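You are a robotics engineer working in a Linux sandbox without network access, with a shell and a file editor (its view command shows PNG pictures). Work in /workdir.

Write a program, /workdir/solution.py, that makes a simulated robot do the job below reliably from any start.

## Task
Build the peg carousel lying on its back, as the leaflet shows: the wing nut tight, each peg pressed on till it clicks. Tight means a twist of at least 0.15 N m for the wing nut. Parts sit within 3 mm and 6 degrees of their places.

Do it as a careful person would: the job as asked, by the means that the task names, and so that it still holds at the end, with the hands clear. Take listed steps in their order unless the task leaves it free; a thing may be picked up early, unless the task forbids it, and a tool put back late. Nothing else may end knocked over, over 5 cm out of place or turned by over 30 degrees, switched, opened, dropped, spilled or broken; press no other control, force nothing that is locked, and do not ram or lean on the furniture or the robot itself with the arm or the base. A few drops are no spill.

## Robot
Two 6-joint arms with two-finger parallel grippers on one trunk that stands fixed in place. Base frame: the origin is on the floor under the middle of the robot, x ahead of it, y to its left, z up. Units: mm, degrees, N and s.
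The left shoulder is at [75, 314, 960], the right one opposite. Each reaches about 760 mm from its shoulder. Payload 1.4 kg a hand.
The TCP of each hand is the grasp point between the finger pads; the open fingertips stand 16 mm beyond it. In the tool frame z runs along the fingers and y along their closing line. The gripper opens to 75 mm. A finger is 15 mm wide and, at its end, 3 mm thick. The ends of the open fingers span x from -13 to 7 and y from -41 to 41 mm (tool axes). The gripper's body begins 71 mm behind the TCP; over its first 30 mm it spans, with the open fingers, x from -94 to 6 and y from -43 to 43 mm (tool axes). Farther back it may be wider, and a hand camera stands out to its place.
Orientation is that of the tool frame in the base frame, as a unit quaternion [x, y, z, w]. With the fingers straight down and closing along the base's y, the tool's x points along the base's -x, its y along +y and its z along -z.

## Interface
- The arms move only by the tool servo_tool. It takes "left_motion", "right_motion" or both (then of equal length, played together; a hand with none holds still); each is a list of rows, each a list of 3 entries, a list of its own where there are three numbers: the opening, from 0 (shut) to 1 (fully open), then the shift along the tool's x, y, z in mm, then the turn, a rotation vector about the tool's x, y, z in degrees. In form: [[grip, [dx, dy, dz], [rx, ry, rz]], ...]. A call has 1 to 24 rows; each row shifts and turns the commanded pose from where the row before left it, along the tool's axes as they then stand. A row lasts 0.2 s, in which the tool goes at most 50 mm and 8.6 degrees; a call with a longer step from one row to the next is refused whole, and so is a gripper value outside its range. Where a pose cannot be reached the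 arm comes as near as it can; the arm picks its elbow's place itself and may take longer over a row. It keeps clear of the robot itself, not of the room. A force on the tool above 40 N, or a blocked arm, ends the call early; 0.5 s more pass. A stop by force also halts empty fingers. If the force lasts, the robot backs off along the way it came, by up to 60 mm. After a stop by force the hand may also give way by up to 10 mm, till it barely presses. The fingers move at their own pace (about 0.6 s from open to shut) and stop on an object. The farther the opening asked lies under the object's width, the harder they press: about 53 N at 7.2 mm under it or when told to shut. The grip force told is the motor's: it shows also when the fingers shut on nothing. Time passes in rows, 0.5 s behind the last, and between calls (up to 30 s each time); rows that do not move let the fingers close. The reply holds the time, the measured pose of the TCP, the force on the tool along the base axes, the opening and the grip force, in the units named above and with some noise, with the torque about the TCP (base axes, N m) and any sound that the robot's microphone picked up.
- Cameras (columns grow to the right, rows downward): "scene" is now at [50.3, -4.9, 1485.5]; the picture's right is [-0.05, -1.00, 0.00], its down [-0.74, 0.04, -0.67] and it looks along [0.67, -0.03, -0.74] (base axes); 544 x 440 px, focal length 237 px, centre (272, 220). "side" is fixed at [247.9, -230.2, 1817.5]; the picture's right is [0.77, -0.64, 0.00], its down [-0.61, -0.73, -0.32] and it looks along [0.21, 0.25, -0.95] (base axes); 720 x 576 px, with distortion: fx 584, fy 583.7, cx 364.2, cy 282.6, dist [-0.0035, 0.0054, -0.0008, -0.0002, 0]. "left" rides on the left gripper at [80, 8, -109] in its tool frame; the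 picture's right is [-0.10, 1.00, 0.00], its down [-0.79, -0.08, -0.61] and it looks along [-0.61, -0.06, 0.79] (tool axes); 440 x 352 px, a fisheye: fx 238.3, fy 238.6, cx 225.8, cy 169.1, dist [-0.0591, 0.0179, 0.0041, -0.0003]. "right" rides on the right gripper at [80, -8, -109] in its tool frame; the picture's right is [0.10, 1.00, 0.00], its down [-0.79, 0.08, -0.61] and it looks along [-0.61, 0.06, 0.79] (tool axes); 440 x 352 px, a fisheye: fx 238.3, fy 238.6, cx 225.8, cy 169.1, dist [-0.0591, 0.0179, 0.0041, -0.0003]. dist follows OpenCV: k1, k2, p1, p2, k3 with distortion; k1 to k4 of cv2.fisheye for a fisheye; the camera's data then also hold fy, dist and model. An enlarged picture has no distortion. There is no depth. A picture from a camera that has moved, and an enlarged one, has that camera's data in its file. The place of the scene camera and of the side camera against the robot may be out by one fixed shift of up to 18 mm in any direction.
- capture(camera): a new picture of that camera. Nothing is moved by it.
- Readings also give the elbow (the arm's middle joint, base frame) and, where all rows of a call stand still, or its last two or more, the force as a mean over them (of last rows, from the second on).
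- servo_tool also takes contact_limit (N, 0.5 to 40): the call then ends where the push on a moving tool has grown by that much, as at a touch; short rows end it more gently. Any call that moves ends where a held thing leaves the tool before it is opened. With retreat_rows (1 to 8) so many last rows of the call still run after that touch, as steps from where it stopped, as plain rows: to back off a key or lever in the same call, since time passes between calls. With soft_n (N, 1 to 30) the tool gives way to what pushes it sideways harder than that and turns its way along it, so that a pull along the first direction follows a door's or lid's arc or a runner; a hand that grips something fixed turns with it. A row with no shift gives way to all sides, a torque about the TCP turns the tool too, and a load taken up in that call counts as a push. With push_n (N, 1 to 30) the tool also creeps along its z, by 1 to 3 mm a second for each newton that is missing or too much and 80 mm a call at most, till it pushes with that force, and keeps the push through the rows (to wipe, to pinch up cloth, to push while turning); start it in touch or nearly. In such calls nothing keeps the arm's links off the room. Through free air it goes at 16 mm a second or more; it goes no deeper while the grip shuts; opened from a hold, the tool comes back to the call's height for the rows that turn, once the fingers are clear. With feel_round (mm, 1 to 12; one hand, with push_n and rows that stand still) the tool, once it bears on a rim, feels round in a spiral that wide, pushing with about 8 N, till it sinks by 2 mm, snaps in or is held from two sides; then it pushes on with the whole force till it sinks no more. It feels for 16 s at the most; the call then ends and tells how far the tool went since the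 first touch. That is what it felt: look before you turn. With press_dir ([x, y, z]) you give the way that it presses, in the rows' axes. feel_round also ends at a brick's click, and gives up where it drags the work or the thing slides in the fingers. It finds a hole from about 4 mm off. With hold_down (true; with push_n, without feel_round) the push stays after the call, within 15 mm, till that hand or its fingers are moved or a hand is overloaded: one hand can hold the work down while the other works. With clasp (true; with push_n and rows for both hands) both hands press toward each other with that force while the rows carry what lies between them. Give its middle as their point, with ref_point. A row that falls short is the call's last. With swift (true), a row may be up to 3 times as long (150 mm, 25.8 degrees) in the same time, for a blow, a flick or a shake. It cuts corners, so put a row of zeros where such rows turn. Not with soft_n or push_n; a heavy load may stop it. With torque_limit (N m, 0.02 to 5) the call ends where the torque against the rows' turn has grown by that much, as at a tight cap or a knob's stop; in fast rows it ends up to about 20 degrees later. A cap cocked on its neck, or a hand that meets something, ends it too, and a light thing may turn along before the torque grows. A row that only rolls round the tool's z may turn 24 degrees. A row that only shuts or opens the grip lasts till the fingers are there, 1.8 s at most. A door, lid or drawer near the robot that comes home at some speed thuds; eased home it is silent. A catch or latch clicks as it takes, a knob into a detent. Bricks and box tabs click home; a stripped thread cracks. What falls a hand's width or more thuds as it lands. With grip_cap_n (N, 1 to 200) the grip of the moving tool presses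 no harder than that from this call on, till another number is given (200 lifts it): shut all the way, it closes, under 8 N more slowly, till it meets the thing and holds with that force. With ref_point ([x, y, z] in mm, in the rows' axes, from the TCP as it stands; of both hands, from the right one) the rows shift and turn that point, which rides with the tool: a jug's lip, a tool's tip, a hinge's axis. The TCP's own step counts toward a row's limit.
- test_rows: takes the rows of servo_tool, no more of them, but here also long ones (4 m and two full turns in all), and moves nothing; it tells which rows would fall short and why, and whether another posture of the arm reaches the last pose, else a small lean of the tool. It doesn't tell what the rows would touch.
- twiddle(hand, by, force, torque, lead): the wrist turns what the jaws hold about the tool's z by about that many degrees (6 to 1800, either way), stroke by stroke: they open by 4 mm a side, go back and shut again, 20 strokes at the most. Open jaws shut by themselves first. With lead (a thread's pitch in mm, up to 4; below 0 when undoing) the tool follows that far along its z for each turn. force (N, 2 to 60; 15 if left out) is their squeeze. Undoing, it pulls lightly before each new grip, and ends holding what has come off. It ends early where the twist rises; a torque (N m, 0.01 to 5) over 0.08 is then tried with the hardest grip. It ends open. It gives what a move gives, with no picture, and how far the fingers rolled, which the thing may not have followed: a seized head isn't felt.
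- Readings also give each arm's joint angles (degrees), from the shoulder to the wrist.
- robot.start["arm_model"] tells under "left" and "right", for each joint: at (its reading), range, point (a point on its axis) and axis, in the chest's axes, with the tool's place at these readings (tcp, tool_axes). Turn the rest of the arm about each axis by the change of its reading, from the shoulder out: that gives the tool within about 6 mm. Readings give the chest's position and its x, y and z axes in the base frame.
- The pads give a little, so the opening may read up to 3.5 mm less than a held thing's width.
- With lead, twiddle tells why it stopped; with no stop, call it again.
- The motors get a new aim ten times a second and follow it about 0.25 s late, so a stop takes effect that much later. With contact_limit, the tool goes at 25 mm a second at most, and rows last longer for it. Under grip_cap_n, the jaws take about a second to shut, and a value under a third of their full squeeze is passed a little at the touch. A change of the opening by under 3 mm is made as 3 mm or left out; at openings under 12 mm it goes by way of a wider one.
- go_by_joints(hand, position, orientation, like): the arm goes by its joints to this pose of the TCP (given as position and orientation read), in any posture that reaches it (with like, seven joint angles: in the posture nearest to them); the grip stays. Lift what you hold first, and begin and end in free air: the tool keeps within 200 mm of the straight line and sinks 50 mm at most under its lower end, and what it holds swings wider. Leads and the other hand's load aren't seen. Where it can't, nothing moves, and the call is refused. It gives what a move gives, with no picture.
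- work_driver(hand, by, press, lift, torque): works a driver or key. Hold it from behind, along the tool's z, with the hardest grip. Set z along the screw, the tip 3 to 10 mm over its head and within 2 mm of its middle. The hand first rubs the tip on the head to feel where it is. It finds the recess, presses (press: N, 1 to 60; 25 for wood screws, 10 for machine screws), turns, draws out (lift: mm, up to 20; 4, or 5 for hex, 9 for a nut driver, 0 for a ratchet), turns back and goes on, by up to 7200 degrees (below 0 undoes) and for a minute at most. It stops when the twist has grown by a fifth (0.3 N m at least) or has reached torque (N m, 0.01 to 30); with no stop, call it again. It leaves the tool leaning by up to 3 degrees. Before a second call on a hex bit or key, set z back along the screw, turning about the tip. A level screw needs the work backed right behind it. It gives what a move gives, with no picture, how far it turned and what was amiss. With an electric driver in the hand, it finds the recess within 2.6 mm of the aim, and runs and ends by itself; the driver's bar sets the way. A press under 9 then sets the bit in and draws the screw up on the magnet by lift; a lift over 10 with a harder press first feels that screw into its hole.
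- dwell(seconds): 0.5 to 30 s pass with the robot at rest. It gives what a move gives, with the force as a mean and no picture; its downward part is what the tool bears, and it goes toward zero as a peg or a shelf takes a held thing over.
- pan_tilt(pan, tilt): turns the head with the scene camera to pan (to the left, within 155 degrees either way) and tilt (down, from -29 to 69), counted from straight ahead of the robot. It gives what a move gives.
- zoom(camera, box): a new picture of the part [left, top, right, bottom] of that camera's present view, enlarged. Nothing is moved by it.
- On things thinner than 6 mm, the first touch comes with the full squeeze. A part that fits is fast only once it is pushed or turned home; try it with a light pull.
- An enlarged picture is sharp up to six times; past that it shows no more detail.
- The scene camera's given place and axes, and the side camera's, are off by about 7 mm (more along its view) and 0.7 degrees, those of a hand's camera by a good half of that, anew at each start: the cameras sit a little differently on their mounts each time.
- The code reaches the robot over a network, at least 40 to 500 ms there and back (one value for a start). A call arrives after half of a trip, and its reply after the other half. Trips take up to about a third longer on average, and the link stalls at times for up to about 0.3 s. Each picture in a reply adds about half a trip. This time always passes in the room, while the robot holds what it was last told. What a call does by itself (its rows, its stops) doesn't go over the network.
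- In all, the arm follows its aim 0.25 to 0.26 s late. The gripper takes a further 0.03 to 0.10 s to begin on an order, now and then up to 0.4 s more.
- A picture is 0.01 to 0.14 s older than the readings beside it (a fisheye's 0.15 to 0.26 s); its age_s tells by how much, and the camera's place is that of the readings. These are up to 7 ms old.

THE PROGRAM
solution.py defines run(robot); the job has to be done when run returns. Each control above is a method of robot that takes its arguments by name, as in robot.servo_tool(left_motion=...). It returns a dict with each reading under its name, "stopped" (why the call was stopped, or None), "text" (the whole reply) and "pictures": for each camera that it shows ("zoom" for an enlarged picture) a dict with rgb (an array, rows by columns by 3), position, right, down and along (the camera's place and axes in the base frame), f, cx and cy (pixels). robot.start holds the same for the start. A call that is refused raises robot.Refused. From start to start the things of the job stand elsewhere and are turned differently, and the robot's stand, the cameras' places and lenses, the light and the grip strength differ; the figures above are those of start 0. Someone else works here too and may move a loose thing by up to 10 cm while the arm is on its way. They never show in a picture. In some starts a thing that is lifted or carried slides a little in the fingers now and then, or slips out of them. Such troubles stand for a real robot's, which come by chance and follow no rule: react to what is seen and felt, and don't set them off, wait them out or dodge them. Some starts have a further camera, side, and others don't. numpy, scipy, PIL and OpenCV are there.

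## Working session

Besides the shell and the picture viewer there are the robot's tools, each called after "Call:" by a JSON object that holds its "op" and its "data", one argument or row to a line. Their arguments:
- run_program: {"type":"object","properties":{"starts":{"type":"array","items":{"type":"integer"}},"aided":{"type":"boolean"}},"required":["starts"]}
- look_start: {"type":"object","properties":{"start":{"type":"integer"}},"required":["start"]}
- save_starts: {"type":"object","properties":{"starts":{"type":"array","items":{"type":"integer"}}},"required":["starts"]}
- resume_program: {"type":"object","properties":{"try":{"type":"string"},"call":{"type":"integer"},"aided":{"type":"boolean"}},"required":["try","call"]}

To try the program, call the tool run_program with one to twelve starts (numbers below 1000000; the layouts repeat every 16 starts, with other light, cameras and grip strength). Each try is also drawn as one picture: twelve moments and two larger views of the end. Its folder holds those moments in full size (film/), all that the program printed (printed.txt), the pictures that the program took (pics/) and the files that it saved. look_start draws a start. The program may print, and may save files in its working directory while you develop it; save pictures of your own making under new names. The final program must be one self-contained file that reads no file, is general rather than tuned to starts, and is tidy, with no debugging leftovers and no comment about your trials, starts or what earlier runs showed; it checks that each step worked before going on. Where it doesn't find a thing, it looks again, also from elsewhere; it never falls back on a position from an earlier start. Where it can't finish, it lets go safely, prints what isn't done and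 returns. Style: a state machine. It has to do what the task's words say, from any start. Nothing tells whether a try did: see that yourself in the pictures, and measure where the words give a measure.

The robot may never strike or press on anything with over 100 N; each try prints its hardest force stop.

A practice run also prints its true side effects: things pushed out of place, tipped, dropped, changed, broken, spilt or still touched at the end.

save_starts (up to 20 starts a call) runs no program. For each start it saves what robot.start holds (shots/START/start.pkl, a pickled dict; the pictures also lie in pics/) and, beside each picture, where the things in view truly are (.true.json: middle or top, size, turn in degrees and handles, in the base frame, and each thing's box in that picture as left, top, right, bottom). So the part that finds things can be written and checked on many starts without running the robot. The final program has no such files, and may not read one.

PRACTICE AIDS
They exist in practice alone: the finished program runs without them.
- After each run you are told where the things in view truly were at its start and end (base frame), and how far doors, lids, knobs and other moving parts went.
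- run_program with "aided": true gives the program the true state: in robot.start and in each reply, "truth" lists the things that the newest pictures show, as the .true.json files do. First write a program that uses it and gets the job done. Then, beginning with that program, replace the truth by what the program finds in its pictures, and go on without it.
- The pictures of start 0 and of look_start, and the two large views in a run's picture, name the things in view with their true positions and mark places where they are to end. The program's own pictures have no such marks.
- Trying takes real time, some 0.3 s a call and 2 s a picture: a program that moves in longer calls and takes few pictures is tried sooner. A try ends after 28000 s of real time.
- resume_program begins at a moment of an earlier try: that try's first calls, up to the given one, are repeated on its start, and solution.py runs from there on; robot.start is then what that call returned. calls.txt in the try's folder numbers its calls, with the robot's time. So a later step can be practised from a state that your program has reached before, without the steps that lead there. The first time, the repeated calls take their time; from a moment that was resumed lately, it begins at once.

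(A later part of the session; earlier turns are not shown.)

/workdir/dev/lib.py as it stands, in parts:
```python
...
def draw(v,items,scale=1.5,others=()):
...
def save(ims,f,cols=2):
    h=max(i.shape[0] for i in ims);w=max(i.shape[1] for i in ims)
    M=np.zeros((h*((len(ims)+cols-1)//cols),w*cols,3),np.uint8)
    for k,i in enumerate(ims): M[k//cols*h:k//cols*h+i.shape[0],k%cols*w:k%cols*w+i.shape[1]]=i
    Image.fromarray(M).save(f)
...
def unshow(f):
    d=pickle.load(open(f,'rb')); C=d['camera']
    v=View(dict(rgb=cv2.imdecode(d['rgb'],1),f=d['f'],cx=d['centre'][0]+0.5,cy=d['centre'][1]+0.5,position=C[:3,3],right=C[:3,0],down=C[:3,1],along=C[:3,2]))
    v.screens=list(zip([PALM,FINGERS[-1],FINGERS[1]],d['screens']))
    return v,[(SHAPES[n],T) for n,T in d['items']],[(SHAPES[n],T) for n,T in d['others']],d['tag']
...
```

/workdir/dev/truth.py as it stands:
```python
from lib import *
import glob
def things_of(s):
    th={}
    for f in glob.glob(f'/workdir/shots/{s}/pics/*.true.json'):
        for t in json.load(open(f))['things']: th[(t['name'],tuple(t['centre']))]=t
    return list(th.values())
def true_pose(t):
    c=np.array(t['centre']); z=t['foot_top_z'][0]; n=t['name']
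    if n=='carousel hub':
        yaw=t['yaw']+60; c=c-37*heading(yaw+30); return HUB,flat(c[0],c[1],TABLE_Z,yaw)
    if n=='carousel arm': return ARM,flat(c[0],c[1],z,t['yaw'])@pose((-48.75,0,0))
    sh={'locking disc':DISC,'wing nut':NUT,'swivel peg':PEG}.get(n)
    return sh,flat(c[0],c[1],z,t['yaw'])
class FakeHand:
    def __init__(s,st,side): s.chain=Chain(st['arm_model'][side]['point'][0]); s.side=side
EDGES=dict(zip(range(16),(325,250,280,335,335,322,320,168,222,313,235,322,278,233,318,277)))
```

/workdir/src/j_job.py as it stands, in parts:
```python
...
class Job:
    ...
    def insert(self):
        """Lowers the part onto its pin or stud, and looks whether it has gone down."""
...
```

```bash
cd /workdir && cat src/j_job.py
```

```text
# ---------------------------------------------------------------------------------------------
# The state machine: each state is a method that returns the next one
# ---------------------------------------------------------------------------------------------
MOST_TROUBLES, MOST_SHIFTS, MOST_STROKES = 4, 12, 30
HOVER = 4.5
SCREW_PRESS, TIGHT_TWIST = 24.0, 0.23


def backed_off(T, by):
    return T @ pose((0, 0, -by))


class Job:
    def __init__(self, robot):
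        self.robot, self.table = robot, Table(robot)
        self.hands = {side: Hand(robot, side) for side in ("left", "right")}
        self.hand = self.hands["left"]
        self.task = self.step = self.part = self.held = self.base = self.turn = self.stroke = None
        self.troubles = self.shifts = self.strokes = 0
        self.twists = [0.1]

    def run(self, state=None):
        state = state or self.survey
        while state:
            trace("STATE", state.__name__)  # dbg
            checkpoint(self, state)  # dbg
            try:
                state = state()
            except (Trouble, self.robot.Refused) as trouble:
                print(f"{state.__name__}: {trouble}")
                trace("TROUBLE", trouble)  # dbg
                self.troubles += 1
                state = self.recover if self.troubles < MOST_TROUBLES + 3 else None
        undone = [step.kind.name for step in self.table.pending()] + ["tightening the wing nut"] * (not self.table.tight)
        print("Not done: " + ", ".join(undone) if undone else "The carousel is built.")

    # ----- helpers ---------------------------------------------------------------------------
    @property
    def height(self):
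        """A height at which the hand in use, and what it holds, passes over everything."""
        return 850.0 if self.hand.side == "left" and self.table.pending(ARMS) else 905.0

    def site(self):
        return choose_site(self.hands.values() if not self.table.tight else [self.hands[PEGS.side]], self.table)

    def in_hand(self):
        return [(self.step.kind.shape, self.hand.tool @ self.held)] if self.part else []

    def sight(self, shape, guess, radius, others=(), turns=(0,), level=True):
        """Finds an upright thing with the camera of the hand in use."""
        others = list(others) + self.in_hand()
        view = self.hand.look(shape.around(guess, radius + 8))
        fit = find_shape(view, shape, guess, radius, others, turns)
        if radius > 25 and fit.good(0.4):
            view = self.hand.look(shape.around(fit.T, 8))
            fit = find_shape(view, shape, fit.T, 4, others)
        show(view, [(shape, fit.T)], f"sight {fit.share:.2f}", others)  # dbg
        if not fit.good(0.5):
            raise Trouble("a part is not where it was seen before")
        T = upright(self.hand.level_by(fit, guess[2, 3]), guess[2, 3]) if level else upright(fit.T, fit.T[2, 3])
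        trace("sight", fit.share, fit.count, "raw", (fit.T - guess)[:3, 3], "now", (T - guess)[:2, 3], wrap(yaw_of(T) - yaw_of(guess)), "zero", self.hand.chain.zero)  # dbg
        return T

    def sight_hub(self, radius, turns=(-6, 0, 6)):
        table = self.table
        table.hub = self.sight(table.carousel(), table.hub, radius, turns=turns)

    def sight_nut(self, turns):
        table = self.table
        nut = self.sight(NUT, table.hub @ table.nut.place, 9, turns=turns, level=False)
        table.hub = flat(*nut[:2, 3], TABLE_Z, yaw_of(table.hub))
        table.nut.place = inv(table.hub) @ nut
        return nut

    def close_in(self, kind, grasp):
        """From just short of a grasp, goes in and grips."""
        hand = self.hand
        hand.move(hand.line(backed_off(grasp, 15)), pace=0.2)
        hand.steer(backed_off(grasp, 15), 2.0)
        hand.move(hand.line(grasp), pace=0.12)
        self.take(kind, grasp)

    def take(self, kind, grasp):
        hand = self.hand
        hand.steer(grasp, 1.2)
        trace("grasp error", (inv(grasp) @ hand.tool)[:3, 3], rotvec(inv(grasp) @ hand.tool))  # dbg
        hand.grip(0)
        trace("width", hand.width)  # dbg
        if not -4.5 < hand.width - kind.width < 2.5:
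            raise Trouble(f"the fingers have missed the {kind.name}")

    def let_go(self, opening, back=30.0):
        hand = self.hand
        hand.relax()
        hand.grip(opening)
        self.held = self.part = None
        if back:
            hand.move(hand.line(shifted(hand.tool, back * UP)), pace=0.2)

    @property
    def seat(self):
        carrier = self.step.carrier
        return self.base @ (inv(carrier.seat) if carrier else pose()) @ self.step.seat @ self.turn

    def measure_held(self, slack):
        """Finds the held part in a close picture, which is also returned."""
        hand, kind = self.hand, self.step.kind
        part, others = hand.tool @ self.held, self.table.built()
        view = hand.look(apply(part, kind.focus))
        fit = fit_shape(view, kind.shape, part, slack, others, reaches=(20, 12, 8, 5, 3, 2.5))
        show(view, [(kind.shape, fit.T)], f"held {fit.share:.2f}", others)  # dbg
        if not fit.good(0.4, 25):
            raise Trouble(f"the {kind.name} is not to be seen in the fingers")
        trace("held", fit.share, fit.count, (inv(part) @ fit.T)[:3, 3], rotvec(inv(part) @ fit.T))  # dbg
        self.held = inv(hand.tool) @ fit.T
        return view

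    def measure(self, first=False):
        """Finds the held part and what it goes onto; gives the part's pose from its seat."""
        table, hand, kind, carrier = self.table, self.hand, self.step.kind, self.step.carrier
        close = self.measure_held(kind.play if first else np.minimum(kind.play, 1.0))
        others = self.in_hand()
        if first:
            base, place = (ARM, carrier.place) if carrier else (table.carousel(), pose())
            view = hand.look(apply(table.hub @ self.step.place, 45 * DISC.box / 28) if carrier else HUB.around(table.hub, 24))
            fit = find_shape(view, base, table.hub @ place, 22, others + table.built(carrier) * bool(carrier),
                             (-4, 0, 4), (10, 10, 3, 1, 1, 6))
            show(view, [(base, fit.T)], f"first {fit.share:.2f}", others)  # dbg
            table.hub = shifted(table.hub, (fit.T - table.hub @ place)[:3, 3]) if carrier else fit.T
        slack = (8, 8, 8, 3, 3, 6) if first else (6, 6, 3, 1, 1, 4)
        if carrier:
            view = hand.look(apply(table.hub, ring(135, ARM_TOP)))
            fit = fit_shape(view, table.jointed(), table.hub, slack, others + [(NUT, table.hub @ table.nut.place)], (10, 6, 4, 3, 2.5))
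            table.swing(fit.swings)
            show(view, [(s, fit.T @ T) for s, T, _ in table.jointed().members], f"whole {fit.share:.2f}", others)  # dbg
            trace("swings", np.array([yaw_of(inv(a.seat) @ a.place) for a in table.steps[:6]]), np.sqrt(np.diag(fit.spread)) * 10)  # dbg
        else:
            view = hand.look(HUB.around(table.hub, 6))
            fit = find_shape(view, table.carousel(), table.hub, 4, others, (-4, 0, 4), slack)
            show(view, [(table.carousel(), fit.T)], f"hub {fit.share:.2f}", others)  # dbg
        if not fit.good(0.45):
            raise Trouble(f"the {kind.name}'s seat is not to be seen")
        self.base = table.hub = fit.T
        if carrier:
            arm = fit_shape(close, ARM, fit.T @ carrier.place, (1, 1, 0.2, 0.2, 0.1, 0.5), others + table.built(carrier), (6, 4, 3))
            show(close, [(ARM, arm.T)], f"arm {arm.share:.2f}", others + table.built(carrier))  # dbg
            trace("refine", arm.share, arm.count, (inv(fit.T @ carrier.place @ pose((96, 0, 17))) @ arm.T @ pose((96, 0, 17)))[:3, 3])  # dbg
            self.base = arm.T if arm.good(0.5) else fit.T @ carrier.place
        if first:
            table.hub = hand.level_by(fit, TABLE_Z)
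            self.base = table.hub @ inv(fit.T) @ self.base
        off = inv(self.seat) @ hand.tool @ self.held
        trace("measure", fit.share, fit.count, "off", off[:3, 3], rotvec(off), "base", self.base[2, 3], np.degrees(self.base[:2, 2]), true_offset(self), "zero", hand.chain.zero)  # dbg
        return off

    def landing(self, height):
        """The turn of the shoulder alone that brings the part to this height over its seat, and its pose then."""
        hand = self.hand
        turns = np.arange(-5, 8, 0.05)
        poses = [inv(self.seat) @ hand.chain.forward(hand.joints + turn * SHOULDER) @ self.held
                 for turn in turns]
        best = int(np.argmin([abs(T[2, 3] - height) for T in poses]))
        return turns[best], poses[best]

    # ----- states ----------------------------------------------------------------------------
    def survey(self):
        """With both hands aside, finds everything with the head's camera."""
        for hand in self.hands.values():
            hand.park(905.0)
            if hand.opening and not hand.mount_known:
                hand.find_fingers()
        self.table.survey(self.part and self.part.kind)
        return self.plan

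    def plan(self):
        """Chooses the next task and the hand for it."""
        table = self.table
        if table.nut.done and not table.tight:
            hand, self.task = choose_stroke(self.hands.values(), (table.hub @ table.nut.place)[:3, 3])[0], self.reach_nut
        elif table.pending():
            kind = table.pending()[0].kind
            hand, self.task = self.hands[kind.side], self.fetch
            options = table.pending(kind) if kind is PEGS else table.pending()[:1]
            costs = [step_cost(hand, table, table.hub, step) for step in options]
            self.step = options[int(np.argmin(costs))]
            site, loss = self.site()
            trace("plan", kind.name, np.array(costs), table.hub[:2, 3], yaw_of(table.hub), "site", site[:2], loss, "edge", table.edge)  # dbg
            if min(costs) > 6 or kind in (ARMS, DISCS) and loss > (60 if table.riders() else 12) + 10 * self.shifts:
                hand, self.task = choose_shift(hand, self.hands.values(), table, site)[0], self.shift_hub
        else:
            return self.inspect
        if self.part:
            hand, self.task = self.hand, self.carry if self.task == self.fetch else self.put_back
        if table.anchor is None:
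            self.hand = hand
            return self.locate
        return self.task if hand is self.hand else self.survey

    def locate(self):
        """Finds the hub with the hand's own camera, which ties the head's view to that hand."""
        table, hand = self.table, self.hand
        over = table.hub[:3, 3] + UP * (self.height - TABLE_Z - (0 if table.pending(NUTS) else 30))
        poses = [pose(over, tool_turn(yaw, pitch)) @ pose((-35, 0, 0)) for yaw in ALL_ROUND for pitch in (0, 12, 24, 36)]
        hand.move(hand.route(min(poses, key=lambda T: strain(hand, T) + angle_between(-UP, T[:3, 2]) / 10
                                 + abs(hand.chain.inverse(T)[5]) / 50), self.height))
        hand.reset_aim()
        table.anchor_to(hand.side, self.sight(table.carousel(), table.hub, 48, turns=(-6, 0, 6)))
        if table.nut.done:
            self.sight_nut(range(-90, 90, 10))
        return self.task

    def shift_hub(self):
        """Puts the hub where there is room, turned so that the next seats can be reached."""
        table, hand = self.table, self.hand
        self.shifts += 1
        if self.shifts > MOST_SHIFTS:
            raise Trouble("the hub will not stay within reach")
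        kind, site = table.handle()[0], self.site()[0]
        grasp, turn = choose_shift(self.hands[self.step.kind.side], [hand], table, site)[1:]
        target = flat(*site, yaw_of(table.hub) + turn)
        trace("shift", hand.side, table.hub[:2, 3], yaw_of(table.hub), "to", target[:2, 3], yaw_of(target), "grasp", rotvec(grasp @ pose(turn=tool_turn(0).T)))  # dbg
        hand.opening = kind.opening
        hand.move(hand.route(backed_off(table.hub @ table.handle()[1] @ grasp, 32), self.height))
        hand.reset_aim()
        self.sight_hub(18)
        if kind is WINGS:
            self.sight_nut((-8, 0, 8))
        self.close_in(kind, table.hub @ table.handle()[1] @ grasp)
        grasp = inv(table.hub) @ hand.tool
        if table.riders():
            way = hub_way(table.hub, site, turn + 3.0 * np.sign(turn) * (kind is HUBS), 20) + [target]
            hand.move(hand.line(*(shifted(hub, -1.0 * UP) @ grasp for hub in way)), pace=0.45)
        else:
            hand.move(hand.route(shifted(target, 12 * UP) @ grasp, hand.tool[2, 3] + 45), pace=0.5)
            hand.move(hand.line(shifted(target, -5 * UP) @ grasp), pace=0.08)
        table.hub = upright(hand.tool @ inv(grasp), TABLE_Z)
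        self.let_go(kind.opening, 45)
        self.sight_hub(16, (-12, -6, 0, 6, 12))
        trace("hub off target", (inv(target) @ table.hub)[:2, 3], yaw_of(inv(target) @ table.hub))  # dbg
        return self.plan

    def fetch(self):
        """Takes a part for the step in hand."""
        table, hand, kind = self.table, self.hand, self.step.kind
        seats = kind.variants(table.hub @ self.step.seat)

        def best_grasp(part):
            return choose_grasp(hand, kind, part.T, seats, obstacles(table.strewn(part) + table.built()),
                                obstacles(table.strewn(part) + [b for b in table.built() if b[0] is PEG]))

        parts = [part for part in table.loose if part.kind is kind]
        part = min(parts, key=lambda part: best_grasp(part)[0] + apart(part.T, table.hub) / 200, default=None)
        if part is None or best_grasp(part)[1] is None:
            raise Trouble(f"no {kind.name} is to be had")
        hand.opening = kind.opening
        hand.move(hand.route(backed_off(part.T @ best_grasp(part)[1], 60), self.height))
        hand.reset_aim()
        table.confirm(part, self.sight(kind.shape, part.T, 20 if table.parts_confirmed else 30, turns=(-5, 0, 5)))
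        cost, grasp, held = best_grasp(part)
        trace("grasp", kind.name, part.T[:2, 3], cost, grasp is not None and rotvec(grasp @ pose(turn=tool_turn(0).T)))  # dbg
        if grasp is None:
            raise Trouble(f"the {kind.name} is out of reach")
        hand.move(hand.line(backed_off(part.T @ grasp, 50), backed_off(part.T @ grasp, 28)), pace=0.5)
        part.T = self.sight(kind.shape, part.T, 4, table.strewn(part))
        self.close_in(kind, part.T @ grasp)
        table.loose.remove(part)
        self.part, self.held = part, held @ pose(((inv(hand.tool @ held) @ part.T)[:3, 3] * (1, 0, 1)))
        return self.carry

    def carry(self):
        """Brings the part over its seat, high enough to see what is under it."""
        table, hand, kind = self.table, self.hand, self.step.kind
        seat, points = table.hub @ self.step.seat, obstacles(table.strewn())
        self.turn = min(kind.variants(pose()), key=lambda turn: strain(hand, seat @ turn @ inv(self.held), kind.width + 12, points))
        over = shifted(seat @ self.turn, (kind.entry + (70 if kind is DISCS else 25)) * UP)
        hand.move(hand.route(over @ inv(self.held), self.height))
        self.measure(first=True)
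        return self.align

    def align(self):
        """Hovers so that lowering the shoulder alone will put the part on its pin or stud."""
        hand, kind = self.hand, self.step.kind
        for attempt in range(6):
            entry = self.seat @ pose((0, 0, kind.entry - 1))
            joints = hand.chain.inverse(entry @ inv(self.held))
            lever = np.linalg.norm((entry[:3, 3] - hand.chain.base)[:2]) - SHOULDER_OUT
            hover = hand.chain.forward(joints - SHOULDER * np.degrees((HOVER + 1) / lever))
            if row_share(hand.tool, hover) > 0.2:
                hand.move(hand.line(shifted(hover, 3 * UP)), pace=0.15)
            hand.steer(hover, 0.6 * kind.tolerance, apply(self.held, (0, 0, 0)))
            self.measure()
            off = self.landing(kind.entry - 1)[1]
            trace("landing", off[:2, 3], rotvec(off))  # dbg
            if np.linalg.norm(off[:2, 3]) < kind.tolerance * (1 + 0.15 * attempt) and np.abs(rotvec(off)).max() < 2.5:
                return self.insert
        raise Trouble(f"the {kind.name} will not line up")

    def insert(self):
        """Lowers the part onto its pin or stud, and looks whether it has gone down."""
        hand, kind = self.hand, self.step.kind
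        hand.heard = ""
        lowered = hand.joints + SHOULDER * (self.landing(kind.entry - 4)[0] + FRICTION_BAND[1] + 0.3)
        hand.send(list(np.linspace(hand.joints, lowered, 4)[1:]) + [lowered] * 2)
        off = inv(self.seat) @ hand.tool @ self.held
        trace("entered", off[:3, 3], hand.force)  # dbg
        if off[2, 3] < kind.entry - 2 or kind is PEGS:
            hand.move(hand.line(shifted(hand.tool, -(off[2, 3] + 2 - kind.rest) * UP)), pace=0.05)
        off = self.measure()
        trace("force", hand.force)  # dbg
        if off[2, 3] > kind.rest + 3.5 + (kind is PEGS):
            return self.lift_off
        return self.press if kind is PEGS else self.release

    def lift_off(self):
        """Lifts a part that has not gone home, to line it up again."""
        hand, kind = self.hand, self.step.kind
        height = (inv(self.seat) @ hand.tool @ self.held)[2, 3]
        hand.move(hand.line(shifted(hand.tool, (kind.entry + HOVER + 2 - height) * UP)), 0.1)
        self.step.tries += 1
        if self.step.tries % 4 == 0:
            raise Trouble(f"the {kind.name} will not go down")
        return self.align

    def press(self):
        """Presses the peg harder and harder till it clicks."""
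        hand = self.hand
        joints = hand.joints
        for force in (8, 13, 18, 23, 27, 31, 34):
            hand.send([joints + hand.give(joints, self.held[:3, 3], -force * UP)] * 3)
            trace("press", force, hand.force, (inv(self.seat) @ hand.tool @ self.held)[:3, 3])  # dbg
            if "snap" in hand.heard or "click" in hand.heard:
                return self.release
        hand.send([joints] * 3)
        return self.release if self.measure()[2, 3] < 3.5 else self.lift_off

    def release(self):
        """Lets go, and checks that the part has stayed on its seat."""
        table, hand, step = self.table, self.hand, self.step
        place = hand.tool @ self.held
        self.let_go(step.kind.width + 16, 22)
        table.hub = upright(table.hub, TABLE_Z)
        if step is table.nut:
            step.place = inv(table.hub) @ upright(place, place[2, 3])
        view = hand.look(step.kind.shape.around(place, 8))
        fit = find_shape(view, step.kind.shape, place, 4, table.built(), slack=(4, 4, 4, 3, 3, 6))
        show(view, [(step.kind.shape, fit.T)], f"released {fit.share:.2f}", table.built())  # dbg
        trace("released", fit.share, fit.count, (inv(place) @ fit.T)[:3, 3], rotvec(inv(place) @ fit.T))  # dbg
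        step.done, self.troubles = True, 0
        return self.plan

    def reach_nut(self):
        """Brings the open fingers down round the nut."""
        table, hand = self.table, self.hand
        nut = table.hub @ table.nut.place
        grasp, end = self.stroke = choose_stroke([hand], nut[:3, 3])[1:]
        trace("stroke", hand.side, rotvec(grasp @ pose(turn=tool_turn(90).T)), end)  # dbg
        hand.opening = FULL_OPENING
        hand.move(hand.route(flat(*nut[:3, 3] + 30 * UP, end + 90) @ grasp, nut[2, 3] + 70))
        self.sight_hub(16)
        nut = self.sight_nut(range(-90, 90, 10))
        hand.move(hand.line(flat(*nut[:3, 3] + 4 * UP, end + 90) @ grasp), pace=0.15)
        return self.screw

    def screw(self):
        """One stroke on the wing nut, pressing down so that the table holds the carousel against the twist."""
        table, hand, (grasp, end) = self.table, self.hand, self.stroke
        self.strokes += 1
        if self.strokes > MOST_STROKES:
            raise Trouble("the wing nut does not get tight")
        nut = table.hub @ table.nut.place
        start = end + 10 + (yaw_of(nut) - end - 10) % 180
        now = end + 90 + wrap(yaw_of(hand.tool @ inv(grasp)) - end - 90)
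        hand.move(hand.line(*(flat(*nut[:3, 3] + 2 * UP, yaw) @ grasp for yaw in np.linspace(now, start, 12))), pace=0.85)
        hand.reset_aim()
        nut = self.sight_nut((-8, 0, 8))
        start += wrap(yaw_of(nut) - start, 180)
        self.take(WINGS, flat(*nut[:3, 3], start) @ grasp)
        axis = (hand.tool @ inv(grasp))[:3, 3]
        load = (inv(grasp)[:3, 3], -SCREW_PRESS * UP)
        hand.move([hand.joints] * 3, load=load)
        yaws = np.linspace(start, end, int((start - end) / 36) + 2)
        for first, last in zip(yaws, yaws[1:]):
            hand.move([hand.chain.inverse(flat(*axis, yaw) @ grasp) for yaw in np.linspace(first, last, 6)[1:]], 0.85, load)
            self.twists.append(hand.twist)
            table.tight = hand.twist - np.median(self.twists) > TIGHT_TWIST
            if table.tight:
                break
        trace("twists", np.array(self.twists[-len(yaws) + 1:]) * 100, "force", hand.force, "z", nut[2, 3])  # dbg
        table.nut.place = flat(*table.nut.place[:3, 3], yaw_of(inv(table.hub) @ hand.tool @ inv(grasp)))
        self.let_go(FULL_OPENING, 30 * table.tight)
        return self.survey if table.tight else self.screw

    def put_back(self):
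        """Sets the held part down where it came from."""
        hand, part = self.hand, self.part
        hand.move(hand.route(shifted(part.T, 12 * UP) @ inv(self.held), self.height))
        hand.steer(shifted(part.T, 12 * UP) @ inv(self.held), 1.0, self.held[:3, 3])
        hand.move(hand.line(shifted(part.T, -3 * UP) @ inv(self.held)), pace=0.05)
        self.let_go(part.kind.opening)
        return self.survey if self.troubles < MOST_TROUBLES else self.leave

    def recover(self):
        """After a trouble: keeps a part that is still held for one more look round, else frees the hand."""
        hand = self.hand
        hand.relax()
        if self.part and hand.width > self.part.kind.width - 5:
            return self.survey if self.troubles == 1 else self.put_back
        trace("TRUTH", [(t["name"], t["centre"], t["yaw"], t["tilt"]) for _, _, t in true_poses()])  # dbg
        if not hand.opening:
            self.let_go(hand.width + 16)
        return self.survey if self.troubles < MOST_TROUBLES else self.leave

    def inspect(self):
        self.hand.park(self.height)
        self.table.survey()
        return None

    def leave(self):
        for hand in self.hands.values():
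            hand.park(905.0)


def run(robot):
    Job(robot).run()
```

```bash
cd /workdir && cat dev/lib.py; cat solution.py; cat tools/lg.sh; ls dev tools; ls runs | tail -15
```

```text
import glob as _g
import pickle,json,time,os,sys,traceback
from PIL import Image
for _f in sorted(_g.glob('/workdir/src/[a-y]_*.py')): exec(compile(open(_f).read(),_f,'exec'))
np.set_printoptions(precision=1,suppress=True,linewidth=200,legacy='1.25')
def load(f):
    p=json.load(open(f[:-4]+'.json')); p['rgb']=np.array(Image.open(f).convert('RGB')); return View(p)
def draw(v,items,scale=1.5,others=()):
    im=cv2.resize(v.rgb,None,fx=scale,fy=scale,interpolation=cv2.INTER_CUBIC).clip(0,255).astype(np.uint8)
    for sh,T in items:
        e=Edges(v,sh,T,[o for o in list(items)+list(others) if o[1] is not T],most=300)
        if not len(e.point): continue
        px,t,a=e.locate(v,T); tg,_,s=e.search(v,T,3)
        ok=(np.linalg.norm(tg-px,axis=1)<1.3)&(s>0.1)
        for p,o in zip(px,ok):
            cv2.circle(im,tuple((((p+0.5)*scale-0.5)*16).astype(int)),10,(0,0,255) if o else (255,0,0),-1,cv2.LINE_AA,4)
    return im
def save(ims,f,cols=2):
    h=max(i.shape[0] for i in ims);w=max(i.shape[1] for i in ims)
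    M=np.zeros((h*((len(ims)+cols-1)//cols),w*cols,3),np.uint8)
    for k,i in enumerate(ims): M[k//cols*h:k//cols*h+i.shape[0],k%cols*w:k%cols*w+i.shape[1]]=i
    Image.fromarray(M).save(f)
DBG={'n':0,'calls':[],'log':None,'clock':0,'robot':None}
def trace(*a):
    s=' '.join(f'{x:.2f}' if isinstance(x,(float,np.floating)) else str(x) for x in a)
    if DBG['log'] is None: print(s); return
    DBG['log'].write(f"[{DBG['robot'].n}] {s}\n"); DBG['log'].flush()
def unload(L): return [(s2,T@T2) for s,T in L for s2,T2 in getattr(s,'things',[(s,np.eye(4))])]
def show(v,items,tag='',others=(),index=False):
    if DBG['log'] is None: return
    n=DBG['robot'].n
    pickle.dump(dict(pic=DBG['robot'].pics,camera=v.camera,screens=[T for s,T in v.screens],tag=tag,items=[(NAMES[id(getattr(s,'bare',s))],T) for s,T in items],others=[(NAMES[id(s)],T) for s,T in unload(others)+[x for i in items for x in unload([i])[1:]]],
        f=v.f,centre=v.centre,rgb=cv2.imencode('.png',v.rgb.astype(np.uint8))[1]),open(next(f for k in range(99) for f in [f'dbg_{n:04d}_{k}.pkl'] if not os.path.exists(f)),'wb'))
SHAPES=dict(hub=HUB,arm=ARM,disc=DISC,nut=NUT,peg=PEG); NAMES={id(v):k for k,v in SHAPES.items()}
def unshow(f):
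    d=pickle.load(open(f,'rb')); C=d['camera']
    v=View(dict(rgb=cv2.imdecode(d['rgb'],1),f=d['f'],cx=d['centre'][0]+0.5,cy=d['centre'][1]+0.5,position=C[:3,3],right=C[:3,0],down=C[:3,1],along=C[:3,2]))
    v.screens=list(zip([PALM,FINGERS[-1],FINGERS[1]],d['screens']))
    return v,[(SHAPES[n],T) for n,T in d['items']],[(SHAPES[n],T) for n,T in d['others']],d['tag']
def log_call(h):
    r=h.reply
    DBG['calls'].append((DBG['robot'].n,h.side,h.joints,h.nominal.inverse(h.aim),np.array(r.get(h.side+'_mean force',h.force)),np.array(r[h.side+'_torque']),h.width,h.chain.zero))
    extra={k:v for k,v in r.items() if not k.startswith(('left','right','chest','head','clock','text','pictures','truth','stops so','stopped'))}
    known=('left','right','chest','head','clock','stops so')
    lines=[l for l in r['text'].split('\n') if not l.startswith(known)]
    if lines or extra: trace('   !!',lines,extra)
class Spy:
    def __init__(s,robot):
        s.r=robot; s.n=0; s.pics=0; s.Refused=robot.Refused; s.start=dict(robot.start)
        if 'arm_model' not in s.start or 'left' not in s.start.get('pictures',{}):
            s.start['arm_model']=pickle.load(open('/workdir/shots/0/start.pkl','rb'))['arm_model']
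            s.start['pictures']={c:robot.capture(camera=c)['pictures'][c] for c in ('left','right','scene')}; s.n=3
    def __getattr__(s,k):
        def f(**kw):
            s.n+=1; r=getattr(s.r,k)(**kw)
            if r.get('truth'): DBG['truth']=r['truth']
            return r
        return f
def debug_run(robot,fn):
    DBG['robot']=Spy(robot); DBG['log']=open('log.txt','w'); t=time.time()
    try: fn(DBG['robot'])
    finally:
        pickle.dump(DBG['calls'],open('calls.pkl','wb')); print('real %.0f s, cpu %.0f s'%(time.time()-t,time.process_time()))

KINDS={k:v for k,v in globals().items() if isinstance(v,(Kind,Shape))}
class _P(pickle.Pickler):
    def persistent_id(s,o):
        if isinstance(o,Spy): return 'robot'
        for k,v in KINDS.items():
            if o is v: return k
        if isinstance(o,dict) and 'rgb' in o and 'dist' in o: return ('lens',{k:v for k,v in o.items() if k!='rgb'},o['rgb'].shape)
        if isinstance(o,dict) and 'pictures' in o: return ('reply',)
class _U(pickle.Unpickler):
    def persistent_load(s,k):
        if k=='robot': return DBG['robot']
        if isinstance(k,tuple): return dict(k[1],rgb=np.zeros(k[2],np.uint8)) if k[0]=='lens' else {}
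        return KINDS[k]
def checkpoint(job,state):
    if DBG['log'] is None: return
    _P(open(f"ck_{DBG['robot'].n:04d}.pkl",'wb')).dump((job,state.__name__))
    pickle.dump(DBG['calls'],open('calls.pkl','wb'))
    stop=DBG.get('stop')
    if stop and stop(job,state.__name__): raise SystemExit
def dev_run(robot,resume=None,stop=None,state=None,fix=None):
    DBG['stop']=stop; DBG['log']=open('log.txt','w'); t=time.time()
    if resume:
        DBG['robot']=spy=Spy.__new__(Spy); spy.r=robot; spy.pics=0; spy.Refused=robot.Refused; spy.start=robot.start; spy.n=resume[1]
        job,name=_U(open(_g.glob(f'/workdir/runs/{resume[0]}*/ck_{resume[1]:04d}.pkl')[0],'rb')).load()
    else:
        DBG['robot']=Spy(robot); job=Job(DBG['robot']); name='survey'
    try:
        if fix: fix(job)
        job.run(getattr(job,state or name))
    except SystemExit: pass
    except Exception: traceback.print_exc(limit=-3)
    finally:
        pickle.dump(DBG['calls'],open('calls.pkl','wb')); print('real %.0f s, cpu %.0f s'%(time.time()-t,time.process_time()))

def true_poses():
    T=DBG.get('truth') or []
    if isinstance(T,dict): T=T.get('things',[t for v in T.values() if isinstance(v,dict) for t in v.get('things',[])])
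    out=[]
    for t in T:
        c=np.array(t['centre']); n=t['name']
        if n=='carousel hub': out.append((HUB,flat(*(c-37*heading(t['yaw']+90))[:2],740,t['yaw']+60),t))
        elif n=='carousel arm': out.append((ARM,flat(*c,t['yaw'])@pose((-48.75,0,-14)),t))
        elif n in('locking disc','wing nut','swivel peg'):
            sh={'locking disc':DISC,'wing nut':NUT,'swivel peg':PEG}[n]; out.append((sh,flat(*c,t['yaw'])@pose(-sh.middle),t))
    return out
def true_offset(job):
    P=true_poses(); st=job.step; me=job.hand.tool@job.held
    held=[p for p in P if p[0] is st.kind.shape]
    if not held: return ''
    h=min(held,key=lambda p:np.linalg.norm((p[1]-me)[:3,3])-2*min(p[1][2,3]-745,10))
    if st.carrier: seats=[T@pose((96,0,ARM_TOP)) for s,T,t in P if s is ARM]
    else: seats=[T@st.seat for s,T,t in P if s is HUB]
    if not seats: return ''
    seat=min(seats,key=lambda T:apart(T,h[1]))
    return f"TRUE {job.seat[:3,:3].T@(h[1]-seat)[:3,3]} tilt {h[2]['tilt']}"
import sys; sys.path.insert(0,'/workdir/dev')
from lib import *
def run(robot):
    dev_run(robot)
#!/bin/bash
# lg.sh RUN from to
grep -v "  steer" /workdir/runs/$1*/log.txt | sed 's/zero.*//' | awk -v a=${2:-0} -v b=${3:-99999} '{n=substr($1,2)+0} n>=a && n<=b' | cut -c1-${W:-170}
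dev:
__pycache__
base.py
cad.py
cal.py
exp.py
fitall.py
fitall2.py
fitfinger.py
fithub.py
lib.py
t_cal.py
t_ekf.py
t_hub.py
t_kin.py
t_pegs.py
t_plan.py
t_stroke.py
t_survey.py
truth.py

tools:
calls.py
dbg.py
lg.sh
mont.py
plotj.py
reg.py
stiff.py
tab.py
top.py
026_start1
026_start2
027_start1
028_start1
029_start1
030_start1
031_start1
032_start16
032_start18
032_start19
032_start20
032_start21
032_start22
032_start24
032_start31
```

```bash
cd /workdir && grep -n "STATE" runs/032_start19/log.txt | awk '{printf "%s %s; ", $1, $3}' | sed 's/[0-9]*:\[/[/g' | cut -c1-2500; echo; W=190 tools/lg.sh 032_start19 590 660
```

```text
[0] survey; [10] plan; [10] locate; [15] shift_hub; [32] plan; [32] fetch; [45] carry; [50] align; [56] insert; [60] release; [64] plan; [64] fetch; [75] carry; [80] align; [86] insert; [90] release; [94] plan; [94] fetch; [107] carry; [111] align; [120] insert; [124] release; [128] plan; [128] fetch; [138] carry; [142] align; [151] insert; [155] release; [159] plan; [159] shift_hub; [176] plan; [176] fetch; [190] carry; [195] align; [206] insert; [210] release; [214] plan; [214] fetch; [231] carry; [236] align; [241] insert; [245] release; [249] plan; [249] survey; [257] plan; [257] locate; [262] shift_hub; [276] plan; [276] fetch; [291] carry; [295] align; [300] insert; [304] release; [308] plan; [308] fetch; [318] carry; [322] align; [336] insert; [340] release; [344] plan; [344] reach_nut; [348] screw; [359] screw; [374] screw; [390] screw; [406] screw; [423] screw; [438] screw; [453] screw; [468] screw; [484] screw; [499] screw; [516] screw; [533] screw; [549] survey; [557] plan; [557] locate; [563] fetch; [574] carry; [578] align; [582] insert; [586] press; [596] lift_off; [597] align; [602] insert; [606] press; [610] release; [614] plan; [614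] fetch; [625] carry; [630] align; [639] insert; [643] press; [646] release; [650] plan; [650] fetch; [663] carry; [668] align; [681] insert; [685] press; [688] release; [692] plan; [692] fetch; [701] carry; [706] align; [714] insert; [718] press; [722] recover; [723] survey; [731] plan; [731] locate; [737] carry; [741] align; [750] insert; [754] press; [757] release; [761] plan; [761] shift_hub; [777] plan; [777] fetch; [789] carry; [794] align; [813] insert; [817] press; [820] release; [824] plan; [824] fetch; [835] carry; [840] align; [852] insert; [856] press; [860] release; [864] plan; [864] inspect; [873] recover; [874] survey; [881] recover; [882] survey; [889] recover; [890] survey; [897] recover; [898] leave; 

[590] press 23 [ 0.1  0.9 21.4] [0.8 7.  8.5]
[591] press 27 [ 0.1  0.5 25.1] [0.4 8.4 7.5]
[592] press 31 [-0.1 -0.2 27.9] [-1.   9.7  5.3]
[593] press 34 [ 0.4  0.3 29.8] [-1.6 11.3  2.5]
[595] held 0.94 70 [ 0.  -0.4 -0. ] [-0.5  0.  -0.1]
[596] swings [-0.   2.9  3.7  3.8  3.4  0.3] [2.1 1.3 2.4 3.3 2.6 5.3]
[596] refine 0.70 105 [0.  0.1 0.1]
[596] measure 0.76 241 off [ 0.5  4.9 11.4] [-1.1  0.3 -3.2] base 740.14 [-0.  -0.4] TRUE [ 1.6  6.1 10.6] tilt 1 
[596] STATE lift_off
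[597] STATE align
[601] held 0.99 70 [-0.1 -0.   0.3] [ 0.  -0.2 -0.3]
[602] swings [-0.   3.2  3.9  4.   4.1  0.7] [1.9 1.1 2.2 2.5 2.2 4.9]
[602] refine 0.54 107 [ 0.2 -0.1  0.1]
[602] measure 0.81 262 off [ 2.4 -2.5 15.5] [-0.5 -0.7 -1.3] base 740.19 [-0.5 -0.2] TRUE [ 2.3 -2.1 14.6] tilt 1 
[602] landing [ 0.6 -0.1] [ 0.2 -0.1 -1.3]
[602] STATE insert
[603] entered [0.3 0.6 9.1] [-2.5 -1.2  3.6]
[605] held 0.89 71 [ 0.1 -0.  -0.3] [-0.   0.1  0.1]
[606] swings [-0.   3.4  4.2  4.4  4.2  0.9] [2.1 1.3 2.3 2.9 2.5 5.3]
[606] refine 0.81 62 [-0.   0.2  0.2]
[606] measure 0.70 246 off [-0.3 -0.1  8.4] [-0.3  0.2 -1.3] base 739.99 [-0.2 -0.4] TRUE [ 0.1 -0.1  6.6] tilt 0 
[606] force [0.3 0.3 2.4]
[606] STATE press
[607] press 8 [-1.4 -0.8  4.9] [0.3 0.7 7.8]
[608] press 13 [-0.  -0.2  9.2] [0.1 1.2 5.4]
[609] press 18 [ 1.1  0.3 13.4] [0.4 1.5 3.1]
[610]    !! ['heard: snap'] {'heard': 'snap'}
[610] press 23 [-1.2 -1.  17.2] [ 0.4  2.1 -1. ]
[610] STATE release
[614] released 0.92 149 [-0.4 -1.9  3.3] [-0.3  0.5 -0.2]
[614] STATE plan
[614] plan peg [inf 2.5 2.8 1.2 inf] [419.6  -3.1] 81.14 site [438.  12.] 456.92 edge 324.80
[614] STATE fetch
[616] reset [-0.   0.  -0.1  0.1  0.2  0.2] 939.30
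[617] sight 1.00 121 raw [-4.2  5.   1.2] now [-4.9  4.5] 0.25 
[617] grasp peg [ 491.2 -186.3] 1.20 [  0. -12.   0.]
[619] sight 0.99 125 raw [-0.1  1.5 -0.6] now [-0.7  1.8] -0.56 
[624] grasp error [0.6 0.4 1.3] [ 0.1 -0.6  0.4]
[625] width 10.80
[625] STATE carry
[628] held 0.96 57 [-1.5 -0.1  0.7] [-0.1  1.8 -0.1]
[630] swings [-0.   3.4  3.   2.9  2.2  0.9] [1.1 0.8 2.8 1.4 2.7 2.2]
[630] refine 0.58 127 [-0.6 -0.2  0. ]
[630] measure 0.85 426 off [-2.9 -6.7 40.6] [-0.4  2.1 -4.5] base 740.04 [-0.  -0.1] TRUE [-1.9 -7.2 38.6] tilt 2 
[630] STATE align
[633] held 0.96 55 [ 0. -0.  0.] [ 0.  -0.9  0. ]
[634] swings [-0.   2.   3.3  3.5  3.1 -1.6] [1.5 1.  3.5 1.9 3.6 2.1]
[634] refine 0.81 77 [ 0.5 -0.4  0. ]
[634] measure 0.82 492 off [ 0.5  2.3 12.4] [ 0.7 -0.3 -0.3] base 743.16 [-0.5  0.1] TRUE [ 1.1  0.9 14.6] tilt 1 
[634] landing [-0.1  1.3] [ 0.4 -0.1 -0.3]
[638] held 0.96 55 [-0.   0.   0.1] [-0.  -0.1  0.1]
[639] swings [-0.   1.7  3.1  3.1  2.8 -2.4] [1.5 1.  3.4 1.9 3.5 2.1]
[639] refine 0.78 78 [ 0.3 -0.3 -0. ]
[639] measure 0.86 487 off [ 0.3  1.7 14. ] [ 1.1 -0.2 -0.2] base 742.81 [-0.2  0.5] TRUE [ 1.1  0.7 15.6] tilt 1 
[639] landing [-0.5  0.3] [ 0.7  0.  -0.2]
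[639] STATE insert
[640] entered [-0.8 -0.9  6.6] [-4.2 -2.   1.6]
[642] held 0.93 55 [-0.   0.   0.1] [ 0. -0. -0.]
[643] swings [-0.   1.8  3.1  3.2  2.8 -2.3] [1.4 0.9 3.2 1.8 3.2 2. ]
[643] refine 1.00 56 [-0.  -0.4  0. ]
[643] measure 0.84 485 off [-1.1  0.1  7.5] [0.6 0.1 0. ] base 742.79 [-0.1  0.6] TRUE [ 0.  -0.4  8.6] tilt 1 
[643] force [1.1 1.  0.9]
[643] STATE press
[644] press 8 [0.8 0.2 5.8] [-1.8 -0.9  3. ]
[645] press 13 [2.5 0.8 9.8] [-2.4 -0.8  1.2]
[646]    !! ['heard: snap'] {'heard': 'snap'}
[646] press 18 [-2.8 -1.7 13. ] [-3.2 -2.3 -4.4]
[646] STATE release
[650] released 0.81 112 [ 1.4  2.6 -2. ] [ 0.2 -0.3 -0. ]
[650] STATE plan
[650] plan peg [inf 2.5 2.8 inf] [419.9  -6.9] 81.94 site [438.  12.] 479.56 edge 324.80
[650] STATE fetch
[653] reset [ 0.   0.  -0.   0.1 -0.1 -0.1] 986.70
[654] sight 0.95 155 raw [-6.4  4.3 -1.8] now [-2.1  3. ] 0.99 
[654] grasp peg [ 423.3 -264.3] 2.50 [  0. -25.   0.]
[656] sight 0.92 131 raw [ 0.6  2.4 -1. ] now [0.3 4.2] -1.77 
```

```bash
cd /workdir && cat dev/t_pegs.py; cat tools/dbg.py
```

```text
import sys; sys.path.insert(0,'/workdir/dev')
from lib import *
import glob,re
def samples(runs):
    for r in runs:
        for line in open(r+'/log.txt'):
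            m=re.match(r'\[(\d+)\] measure .*?off \[(.*?)\].*TRUE \[(.*?)\]',line)
            if not m: continue
            n=int(m[1]); recs={}
            for k in (n-2,n-1,n):
                for f in sorted(glob.glob(f'{r}/dbg_{k:04d}_*')):
                    u=unshow(f); recs[u[3].split()[0]]=u
            if 'whole' in recs and 'held' in recs:
                yield r,n,recs,np.array(m[2].split(),float),np.array(m[3].split(),float)
def body_of(recs):
    items=recs['whole'][1]; H=items[0][1]; arms=leaflet_steps()[:6]
    mem=[]
    for s,T in items:
        L=inv(H)@T
        piv=None if s in(HUB,DISC) else int(np.argmin([np.linalg.norm(apply(a.seat,(96 if s is PEG else 0,0,0))[:2]-L[:2,3]) for a in arms]))
        mem.append((s,L,piv))
    return Jointed(mem,[a.seat[:3,3] for a in arms]),H
if __name__=='__main__':
    S=list(samples(['runs/031_start1','runs/032_start18','runs/032_start19','runs/032_start24']))
    pickle.dump([(r,n) for r,n,*_ in S],open('/tmp/s.pkl','wb'))
    for r,n,recs,off,true in S:
        if 'first' not in recs: continue
        body,H=body_of(recs); v=recs['whole'][0]
        A=recs['arm'][1][0][1]; cam=apply(inv(A),v.camera[:3,3])-(96,0,28)
        print(r[-7:],n,'cam',cam,'err',off-true,'z',round(H[2,3],1),np.degrees(H[:2,2]))
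import sys,glob; sys.path.insert(0,'/workdir/dev')
from lib import *
d=glob.glob(f'/workdir/runs/{sys.argv[1]}*')[0]; ims=[]
args=[a for a in sys.argv[2:] if not a.startswith('-')]; raw='-r' in sys.argv; sc=1.5 if '-b' in sys.argv else 0.7 if '-s' in sys.argv else 0.9
for a in args:
    lo,hi=(a.split(':')*2)[:2]
    for f in sorted(glob.glob(d+'/dbg_*.pkl')):
        n=int(f.split('dbg_')[1][:4])
        if int(lo)<=n<=int(hi):
            v,items,others,tag=unshow(f); im=draw(v,[] if raw else items,sc,others); cv2.putText(im,f'{n} {tag}',(4,14),0,0.5,(255,0,0),1); ims.append(im)
save(ims[:15],'/workdir/v/a.png',min(len(ims),3 if sc>1 else 5 if sc<0.8 else 4))
```

```bash
cd /workdir && grep -h "seated" runs/032_start19/log.txt runs/032_start18/log.txt runs/032_start20/log.txt | cut -c1-220 | head -12; grep -h "spot" runs/032_start*/log.txt | cut -c1-80 | sort -k3,3 -s | awk '{$1="";print}' | uniq | head -50 | tr '\n' ';'; ls runs/032_start18 | grep -v "^dbg\|^ck"; cat dev/t_plan.py
```

```text
[10] seated [(0, 0.12), (0, 0.14), (0, 0.18), (0, 0.08), (0, 0.1), (0, 0.15), (0, 0.36), (0, 0.39), (0, 0.0), (0, 0.24), (0, 0.0), (0, 0.02), (0, 0.0), (0, 0.0)]
[257] seated [(1, 0.84), (1, 0.89), (1, 0.89), (1, 0.9), (1, 0.47), (1, 0.83), (0, 0.39), (0, 0.43), (0, 0.15), (0, 0.04), (0, 0.05), (0, 0.04), (0, 0.11), (0, 0.1)]
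[557] seated [(1, 0.8), (1, 0.86), (1, 0.86), (1, 0.84), (1, 0.46), (1, 0.83), (1, 0.83), (1, 0.81), (0, 0.14), (0, 0.01), (0, 0.06), (0, 0.04), (0, 0.43), (0, 0.08)]
[731] seated [(1, 0.81), (1, 0.84), (1, 0.88), (1, 0.83), (1, 0.86), (1, 0.85), (1, 0.86), (1, 0.79), (0, 0.16), (1, 0.84), (0, 0.06), (1, 0.87), (1, 0.81), (0, 0.11)]
[10] seated [(0, 0.09), (0, 0.13), (0, 0.15), (0, 0.06), (0, 0.08), (0, 0.16), (0, 0.31), (0, 0.39), (0, 0.1), (0, 0.0), (0, 0.0), (0, 0.0), (0, 0.0), (0, 0.0)]
[38] seated [(0, 0.16), (0, 0.19), (0, 0.15), (0, 0.16), (0, 0.2), (0, 0.15), (0, 0.26), (0, 0.38), (0, 0.0), (0, 0.0), (0, 0.0), (0, 0.0), (0, 0.0), (0, 0.0)]
[309] seated [(1, 0.85), (1, 0.9), (1, 0.88), (1, 0.88), (1, 0.48), (1, 0.84), (0, 0.34), (0, 0.26), (0, 0.09), (0, 0.04), (0, 0.05), (0, 0.05), (0, 0.09), (0, 0.15)]
[608] seated [(1, 0.87), (1, 0.88), (1, 0.84), (1, 0.38), (1, 0.84), (1, 0.82), (1, 0.76), (1, 0.33), (0, 0.03), (0, 0.1), (0, 0.04), (0, 0.17), (0, 0.09), (0, 0.02)]
[784] seated [(1, 0.87), (1, 0.81), (1, 0.87), (1, 0.85), (1, 0.86), (1, 0.84), (1, 0.71), (1, 0.75), (0, 0.03), (1, 0.82), (1, 0.76), (0, 0.12), (0, 0.12), (0, 0.07)]
[855] seated [(1, 0.86), (1, 0.8), (1, 0.87), (1, 0.87), (1, 0.87), (1, 0.85), (1, 0.71), (1, 0.71), (0, 0.03), (1, 0.82), (1, 0.8), (0, 0.14), (0, 0.15), (0, 0.06)]
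[874] seated [(1, 0.86), (1, 0.8), (1, 0.87), (1, 0.87), (1, 0.87), (1, 0.85), (1, 0.71), (1, 0.71), (0, 0.03), (1, 0.82), (1, 0.81), (0, 0.14), (0, 0.15), (0, 0.06)]
[10] seated [(0, 0.15), (0, 0.17), (0, 0.12), (0, 0.19), (0, 0.16), (0, 0.13), (0, 0.3), (0, 0.37), (0, 0.01), (0, 0.01), (0, 0.02), (0, 0.01), (0, 0.01), (0, 0.02)]
 spot 1 [0.85]; spot 1 [0.94]; spot 1 [0.88]; spot 1 [0.94]; spot 1 []; spot 1 [0.88]; spot 1 [0.93]; spot 1 [0.89]; spot 1 [0.92]; spot 1 [0.89]; spot 1 [0.92]; spot 1 [0.94]; spot 1 []; spot 1 [0.91]; spot 1 []; spot 1 [0.9]; spot 1 []; spot 1 [0.9]; spot 1 []; spot 1 [0.89]; spot 1 [0.97]; spot 1 [0.92]; spot 1 [0.96]; spot 1 [0.9]; spot 1 []; spot 1 [0.91]; spot 1 []; spot 1 [0.89]; spot 1 []; spot 1 [0.89]; spot 1 []; spot 1 [0.9]; spot 1 []; spot 1 [0.88]; spot 1 []; spot 1 [0.89]; spot 1 [0.91]; spot 1 [0.9]; spot 1 [0.91]; spot 1 [0.9]; spot 1 [0.92]; spot 1 [0.89]; spot 1 [0.92]; spot 1 [0.89]; spot 1 [0.91]; spot 1 [0.89]; spot 1 [0.95]; spot 1 [0.91]; spot 1 [0.96]; spot 1 [];calls.pkl
calls.txt
film
film.png
log.txt
pics
printed.txt
solution.py
import sys; sys.path.insert(0,'/workdir/dev')
from truth import *
for s in range(16):
    st=pickle.load(open(f'shots/{s}/start.pkl','rb')); L,R=FakeHand(st,'left'),FakeHand(st,'right')
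    th=things_of(s); P=[true_pose(t) for t in th]
    trays=[T for sh,T in P if sh is None]
    pegs=[T for sh,T in P if sh is PEG]; disc=[T for sh,T in P if sh is DISC][0]; nut=[T for sh,T in P if sh is NUT][0]
    if len(trays)<2:
        c=np.mean([T[:3,3] for T in pegs],0); y=yaw_of(pegs[0]); trays.append(flat(*(c+heading(y+90)*45),y))
    site=choose_site([L,R],trays,EDGES[s],[])
    room=tray_gap(trays,site)
    sl=[seat_cost(L,ARMS,flat(*site,a)@pose((PIN_RADIUS,0,0))) for a in range(-180,180,10)]
    pc=[min(c+strain(R,seat@sq) for g,sq,c in PEGS.grasps if np.allclose(g,sq) for seat in [flat(*site,a)@pose((117,0,ARM_TOP))]) for a in range(-180,180,10)]
    nm=[R.chain.margin(pose(site+UP*52,tool_turn(a))) for a in range(-60,150,30)]
    f=lambda v:''.join('x' if not np.isfinite(c) else str(min(9,int(c))) for c in v)
    print(s,L.chain.base[:2],site[:2],int(room),'slots',f(sl),'pegs',f(pc),'nut',np.round(nm).astype(int))
```

```bash
cd /workdir && for c in 2 3 4; do grep -h "spot $c" runs/032_start*/log.txt | grep -v "\[\]" | cut -d' ' -f4- | uniq | head -14 | tr '\n' ';'; echo; done; python tools/dbg.py 032_start19 654 656 825 827; head -30 runs/032_start18/printed.txt | cut -c1-200
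```

```text
[0.91, 0.91, 0.92, 0.92, 0.94, 0.94];[0.91, 0.91, 0.92, 0.92, 0.93, 0.94];[0.87, 0.91, 0.92, 0.92, 0.93, 0.96];[0.89, 0.92, 0.92, 0.93, 0.96, 0.97];[0.9, 0.9, 0.93, 0.93, 0.93, 0.96];[0.88, 0.92, 0.92, 0.93, 0.95, 0.97];[0.92, 0.93, 0.94];[0.87, 0.93, 0.94, 0.94];[0.87, 0.92, 0.94, 0.94];[0.91, 0.92, 0.93, 0.93, 0.93, 0.96];[0.91, 0.91, 0.91, 0.93, 0.93, 0.96];[0.9, 0.93, 0.93, 0.93, 0.94, 0.95];[0.92, 0.94];[0.93, 0.93, 0.94, 0.94, 0.97, 0.98];
[0.89];[0.93];[0.77];[0.79];[0.8];[0.76, 0.8];[0.83];[0.93];[0.94];[0.92];[0.96];[0.83];[0.81];[0.93];
[0.97, 0.97, 0.98, 0.98, 0.98, 0.98];[0.96, 0.96, 0.96, 0.97, 0.97, 0.98];[0.96, 0.97, 0.97, 0.97, 0.97, 0.97];[0.96, 0.96, 0.96, 0.96, 0.97, 0.99];[0.95, 0.96, 0.97, 0.97, 0.98, 0.99];[0.95, 0.96, 0.97, 0.97, 0.97, 0.98];[0.96, 0.96, 0.97, 0.97, 0.98];[0.96, 0.96, 0.97, 0.98, 0.98, 0.98];[0.95, 0.96, 0.97, 0.97, 0.98, 0.98];[0.96, 0.96, 0.96, 0.97, 0.97, 0.98];[0.94, 0.94, 0.96, 0.96, 0.97, 0.98];[0.94, 0.95, 0.96, 0.96, 0.96, 0.98];[0.94, 0.95, 0.96, 0.96, 0.96, 0.99];[0.94, 0.94, 0.96, 0.96, 0.97, 0.97];
lift_off: the peg will not go down
lift_off: the peg will not go down
fetch: a part is not where it was seen before
fetch: a part is not where it was seen before
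Not done: peg, peg, peg, peg
real 1160 s, cpu 58 s
```

View /workdir/v/a.png

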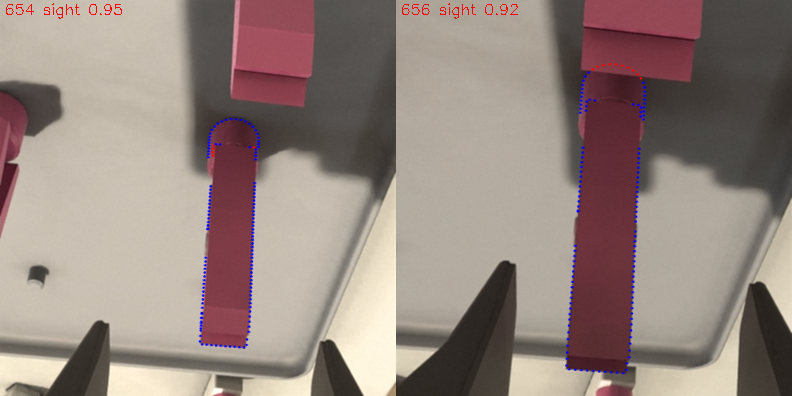

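```bash
cd /workdir && python - <<'E'
import sys,glob; sys.path.insert(0,'dev')
from lib import *
fs=sorted(glob.glob('runs/032_start19/dbg_0731*'))
ims=[draw(unshow(f)[0],[],1.0) for f in fs]
save(ims,'v/a.png',3); print([i.shape for i in ims])
E
```

```text
[(440, 544, 3), (440, 544, 3), (440, 544, 3)]
```

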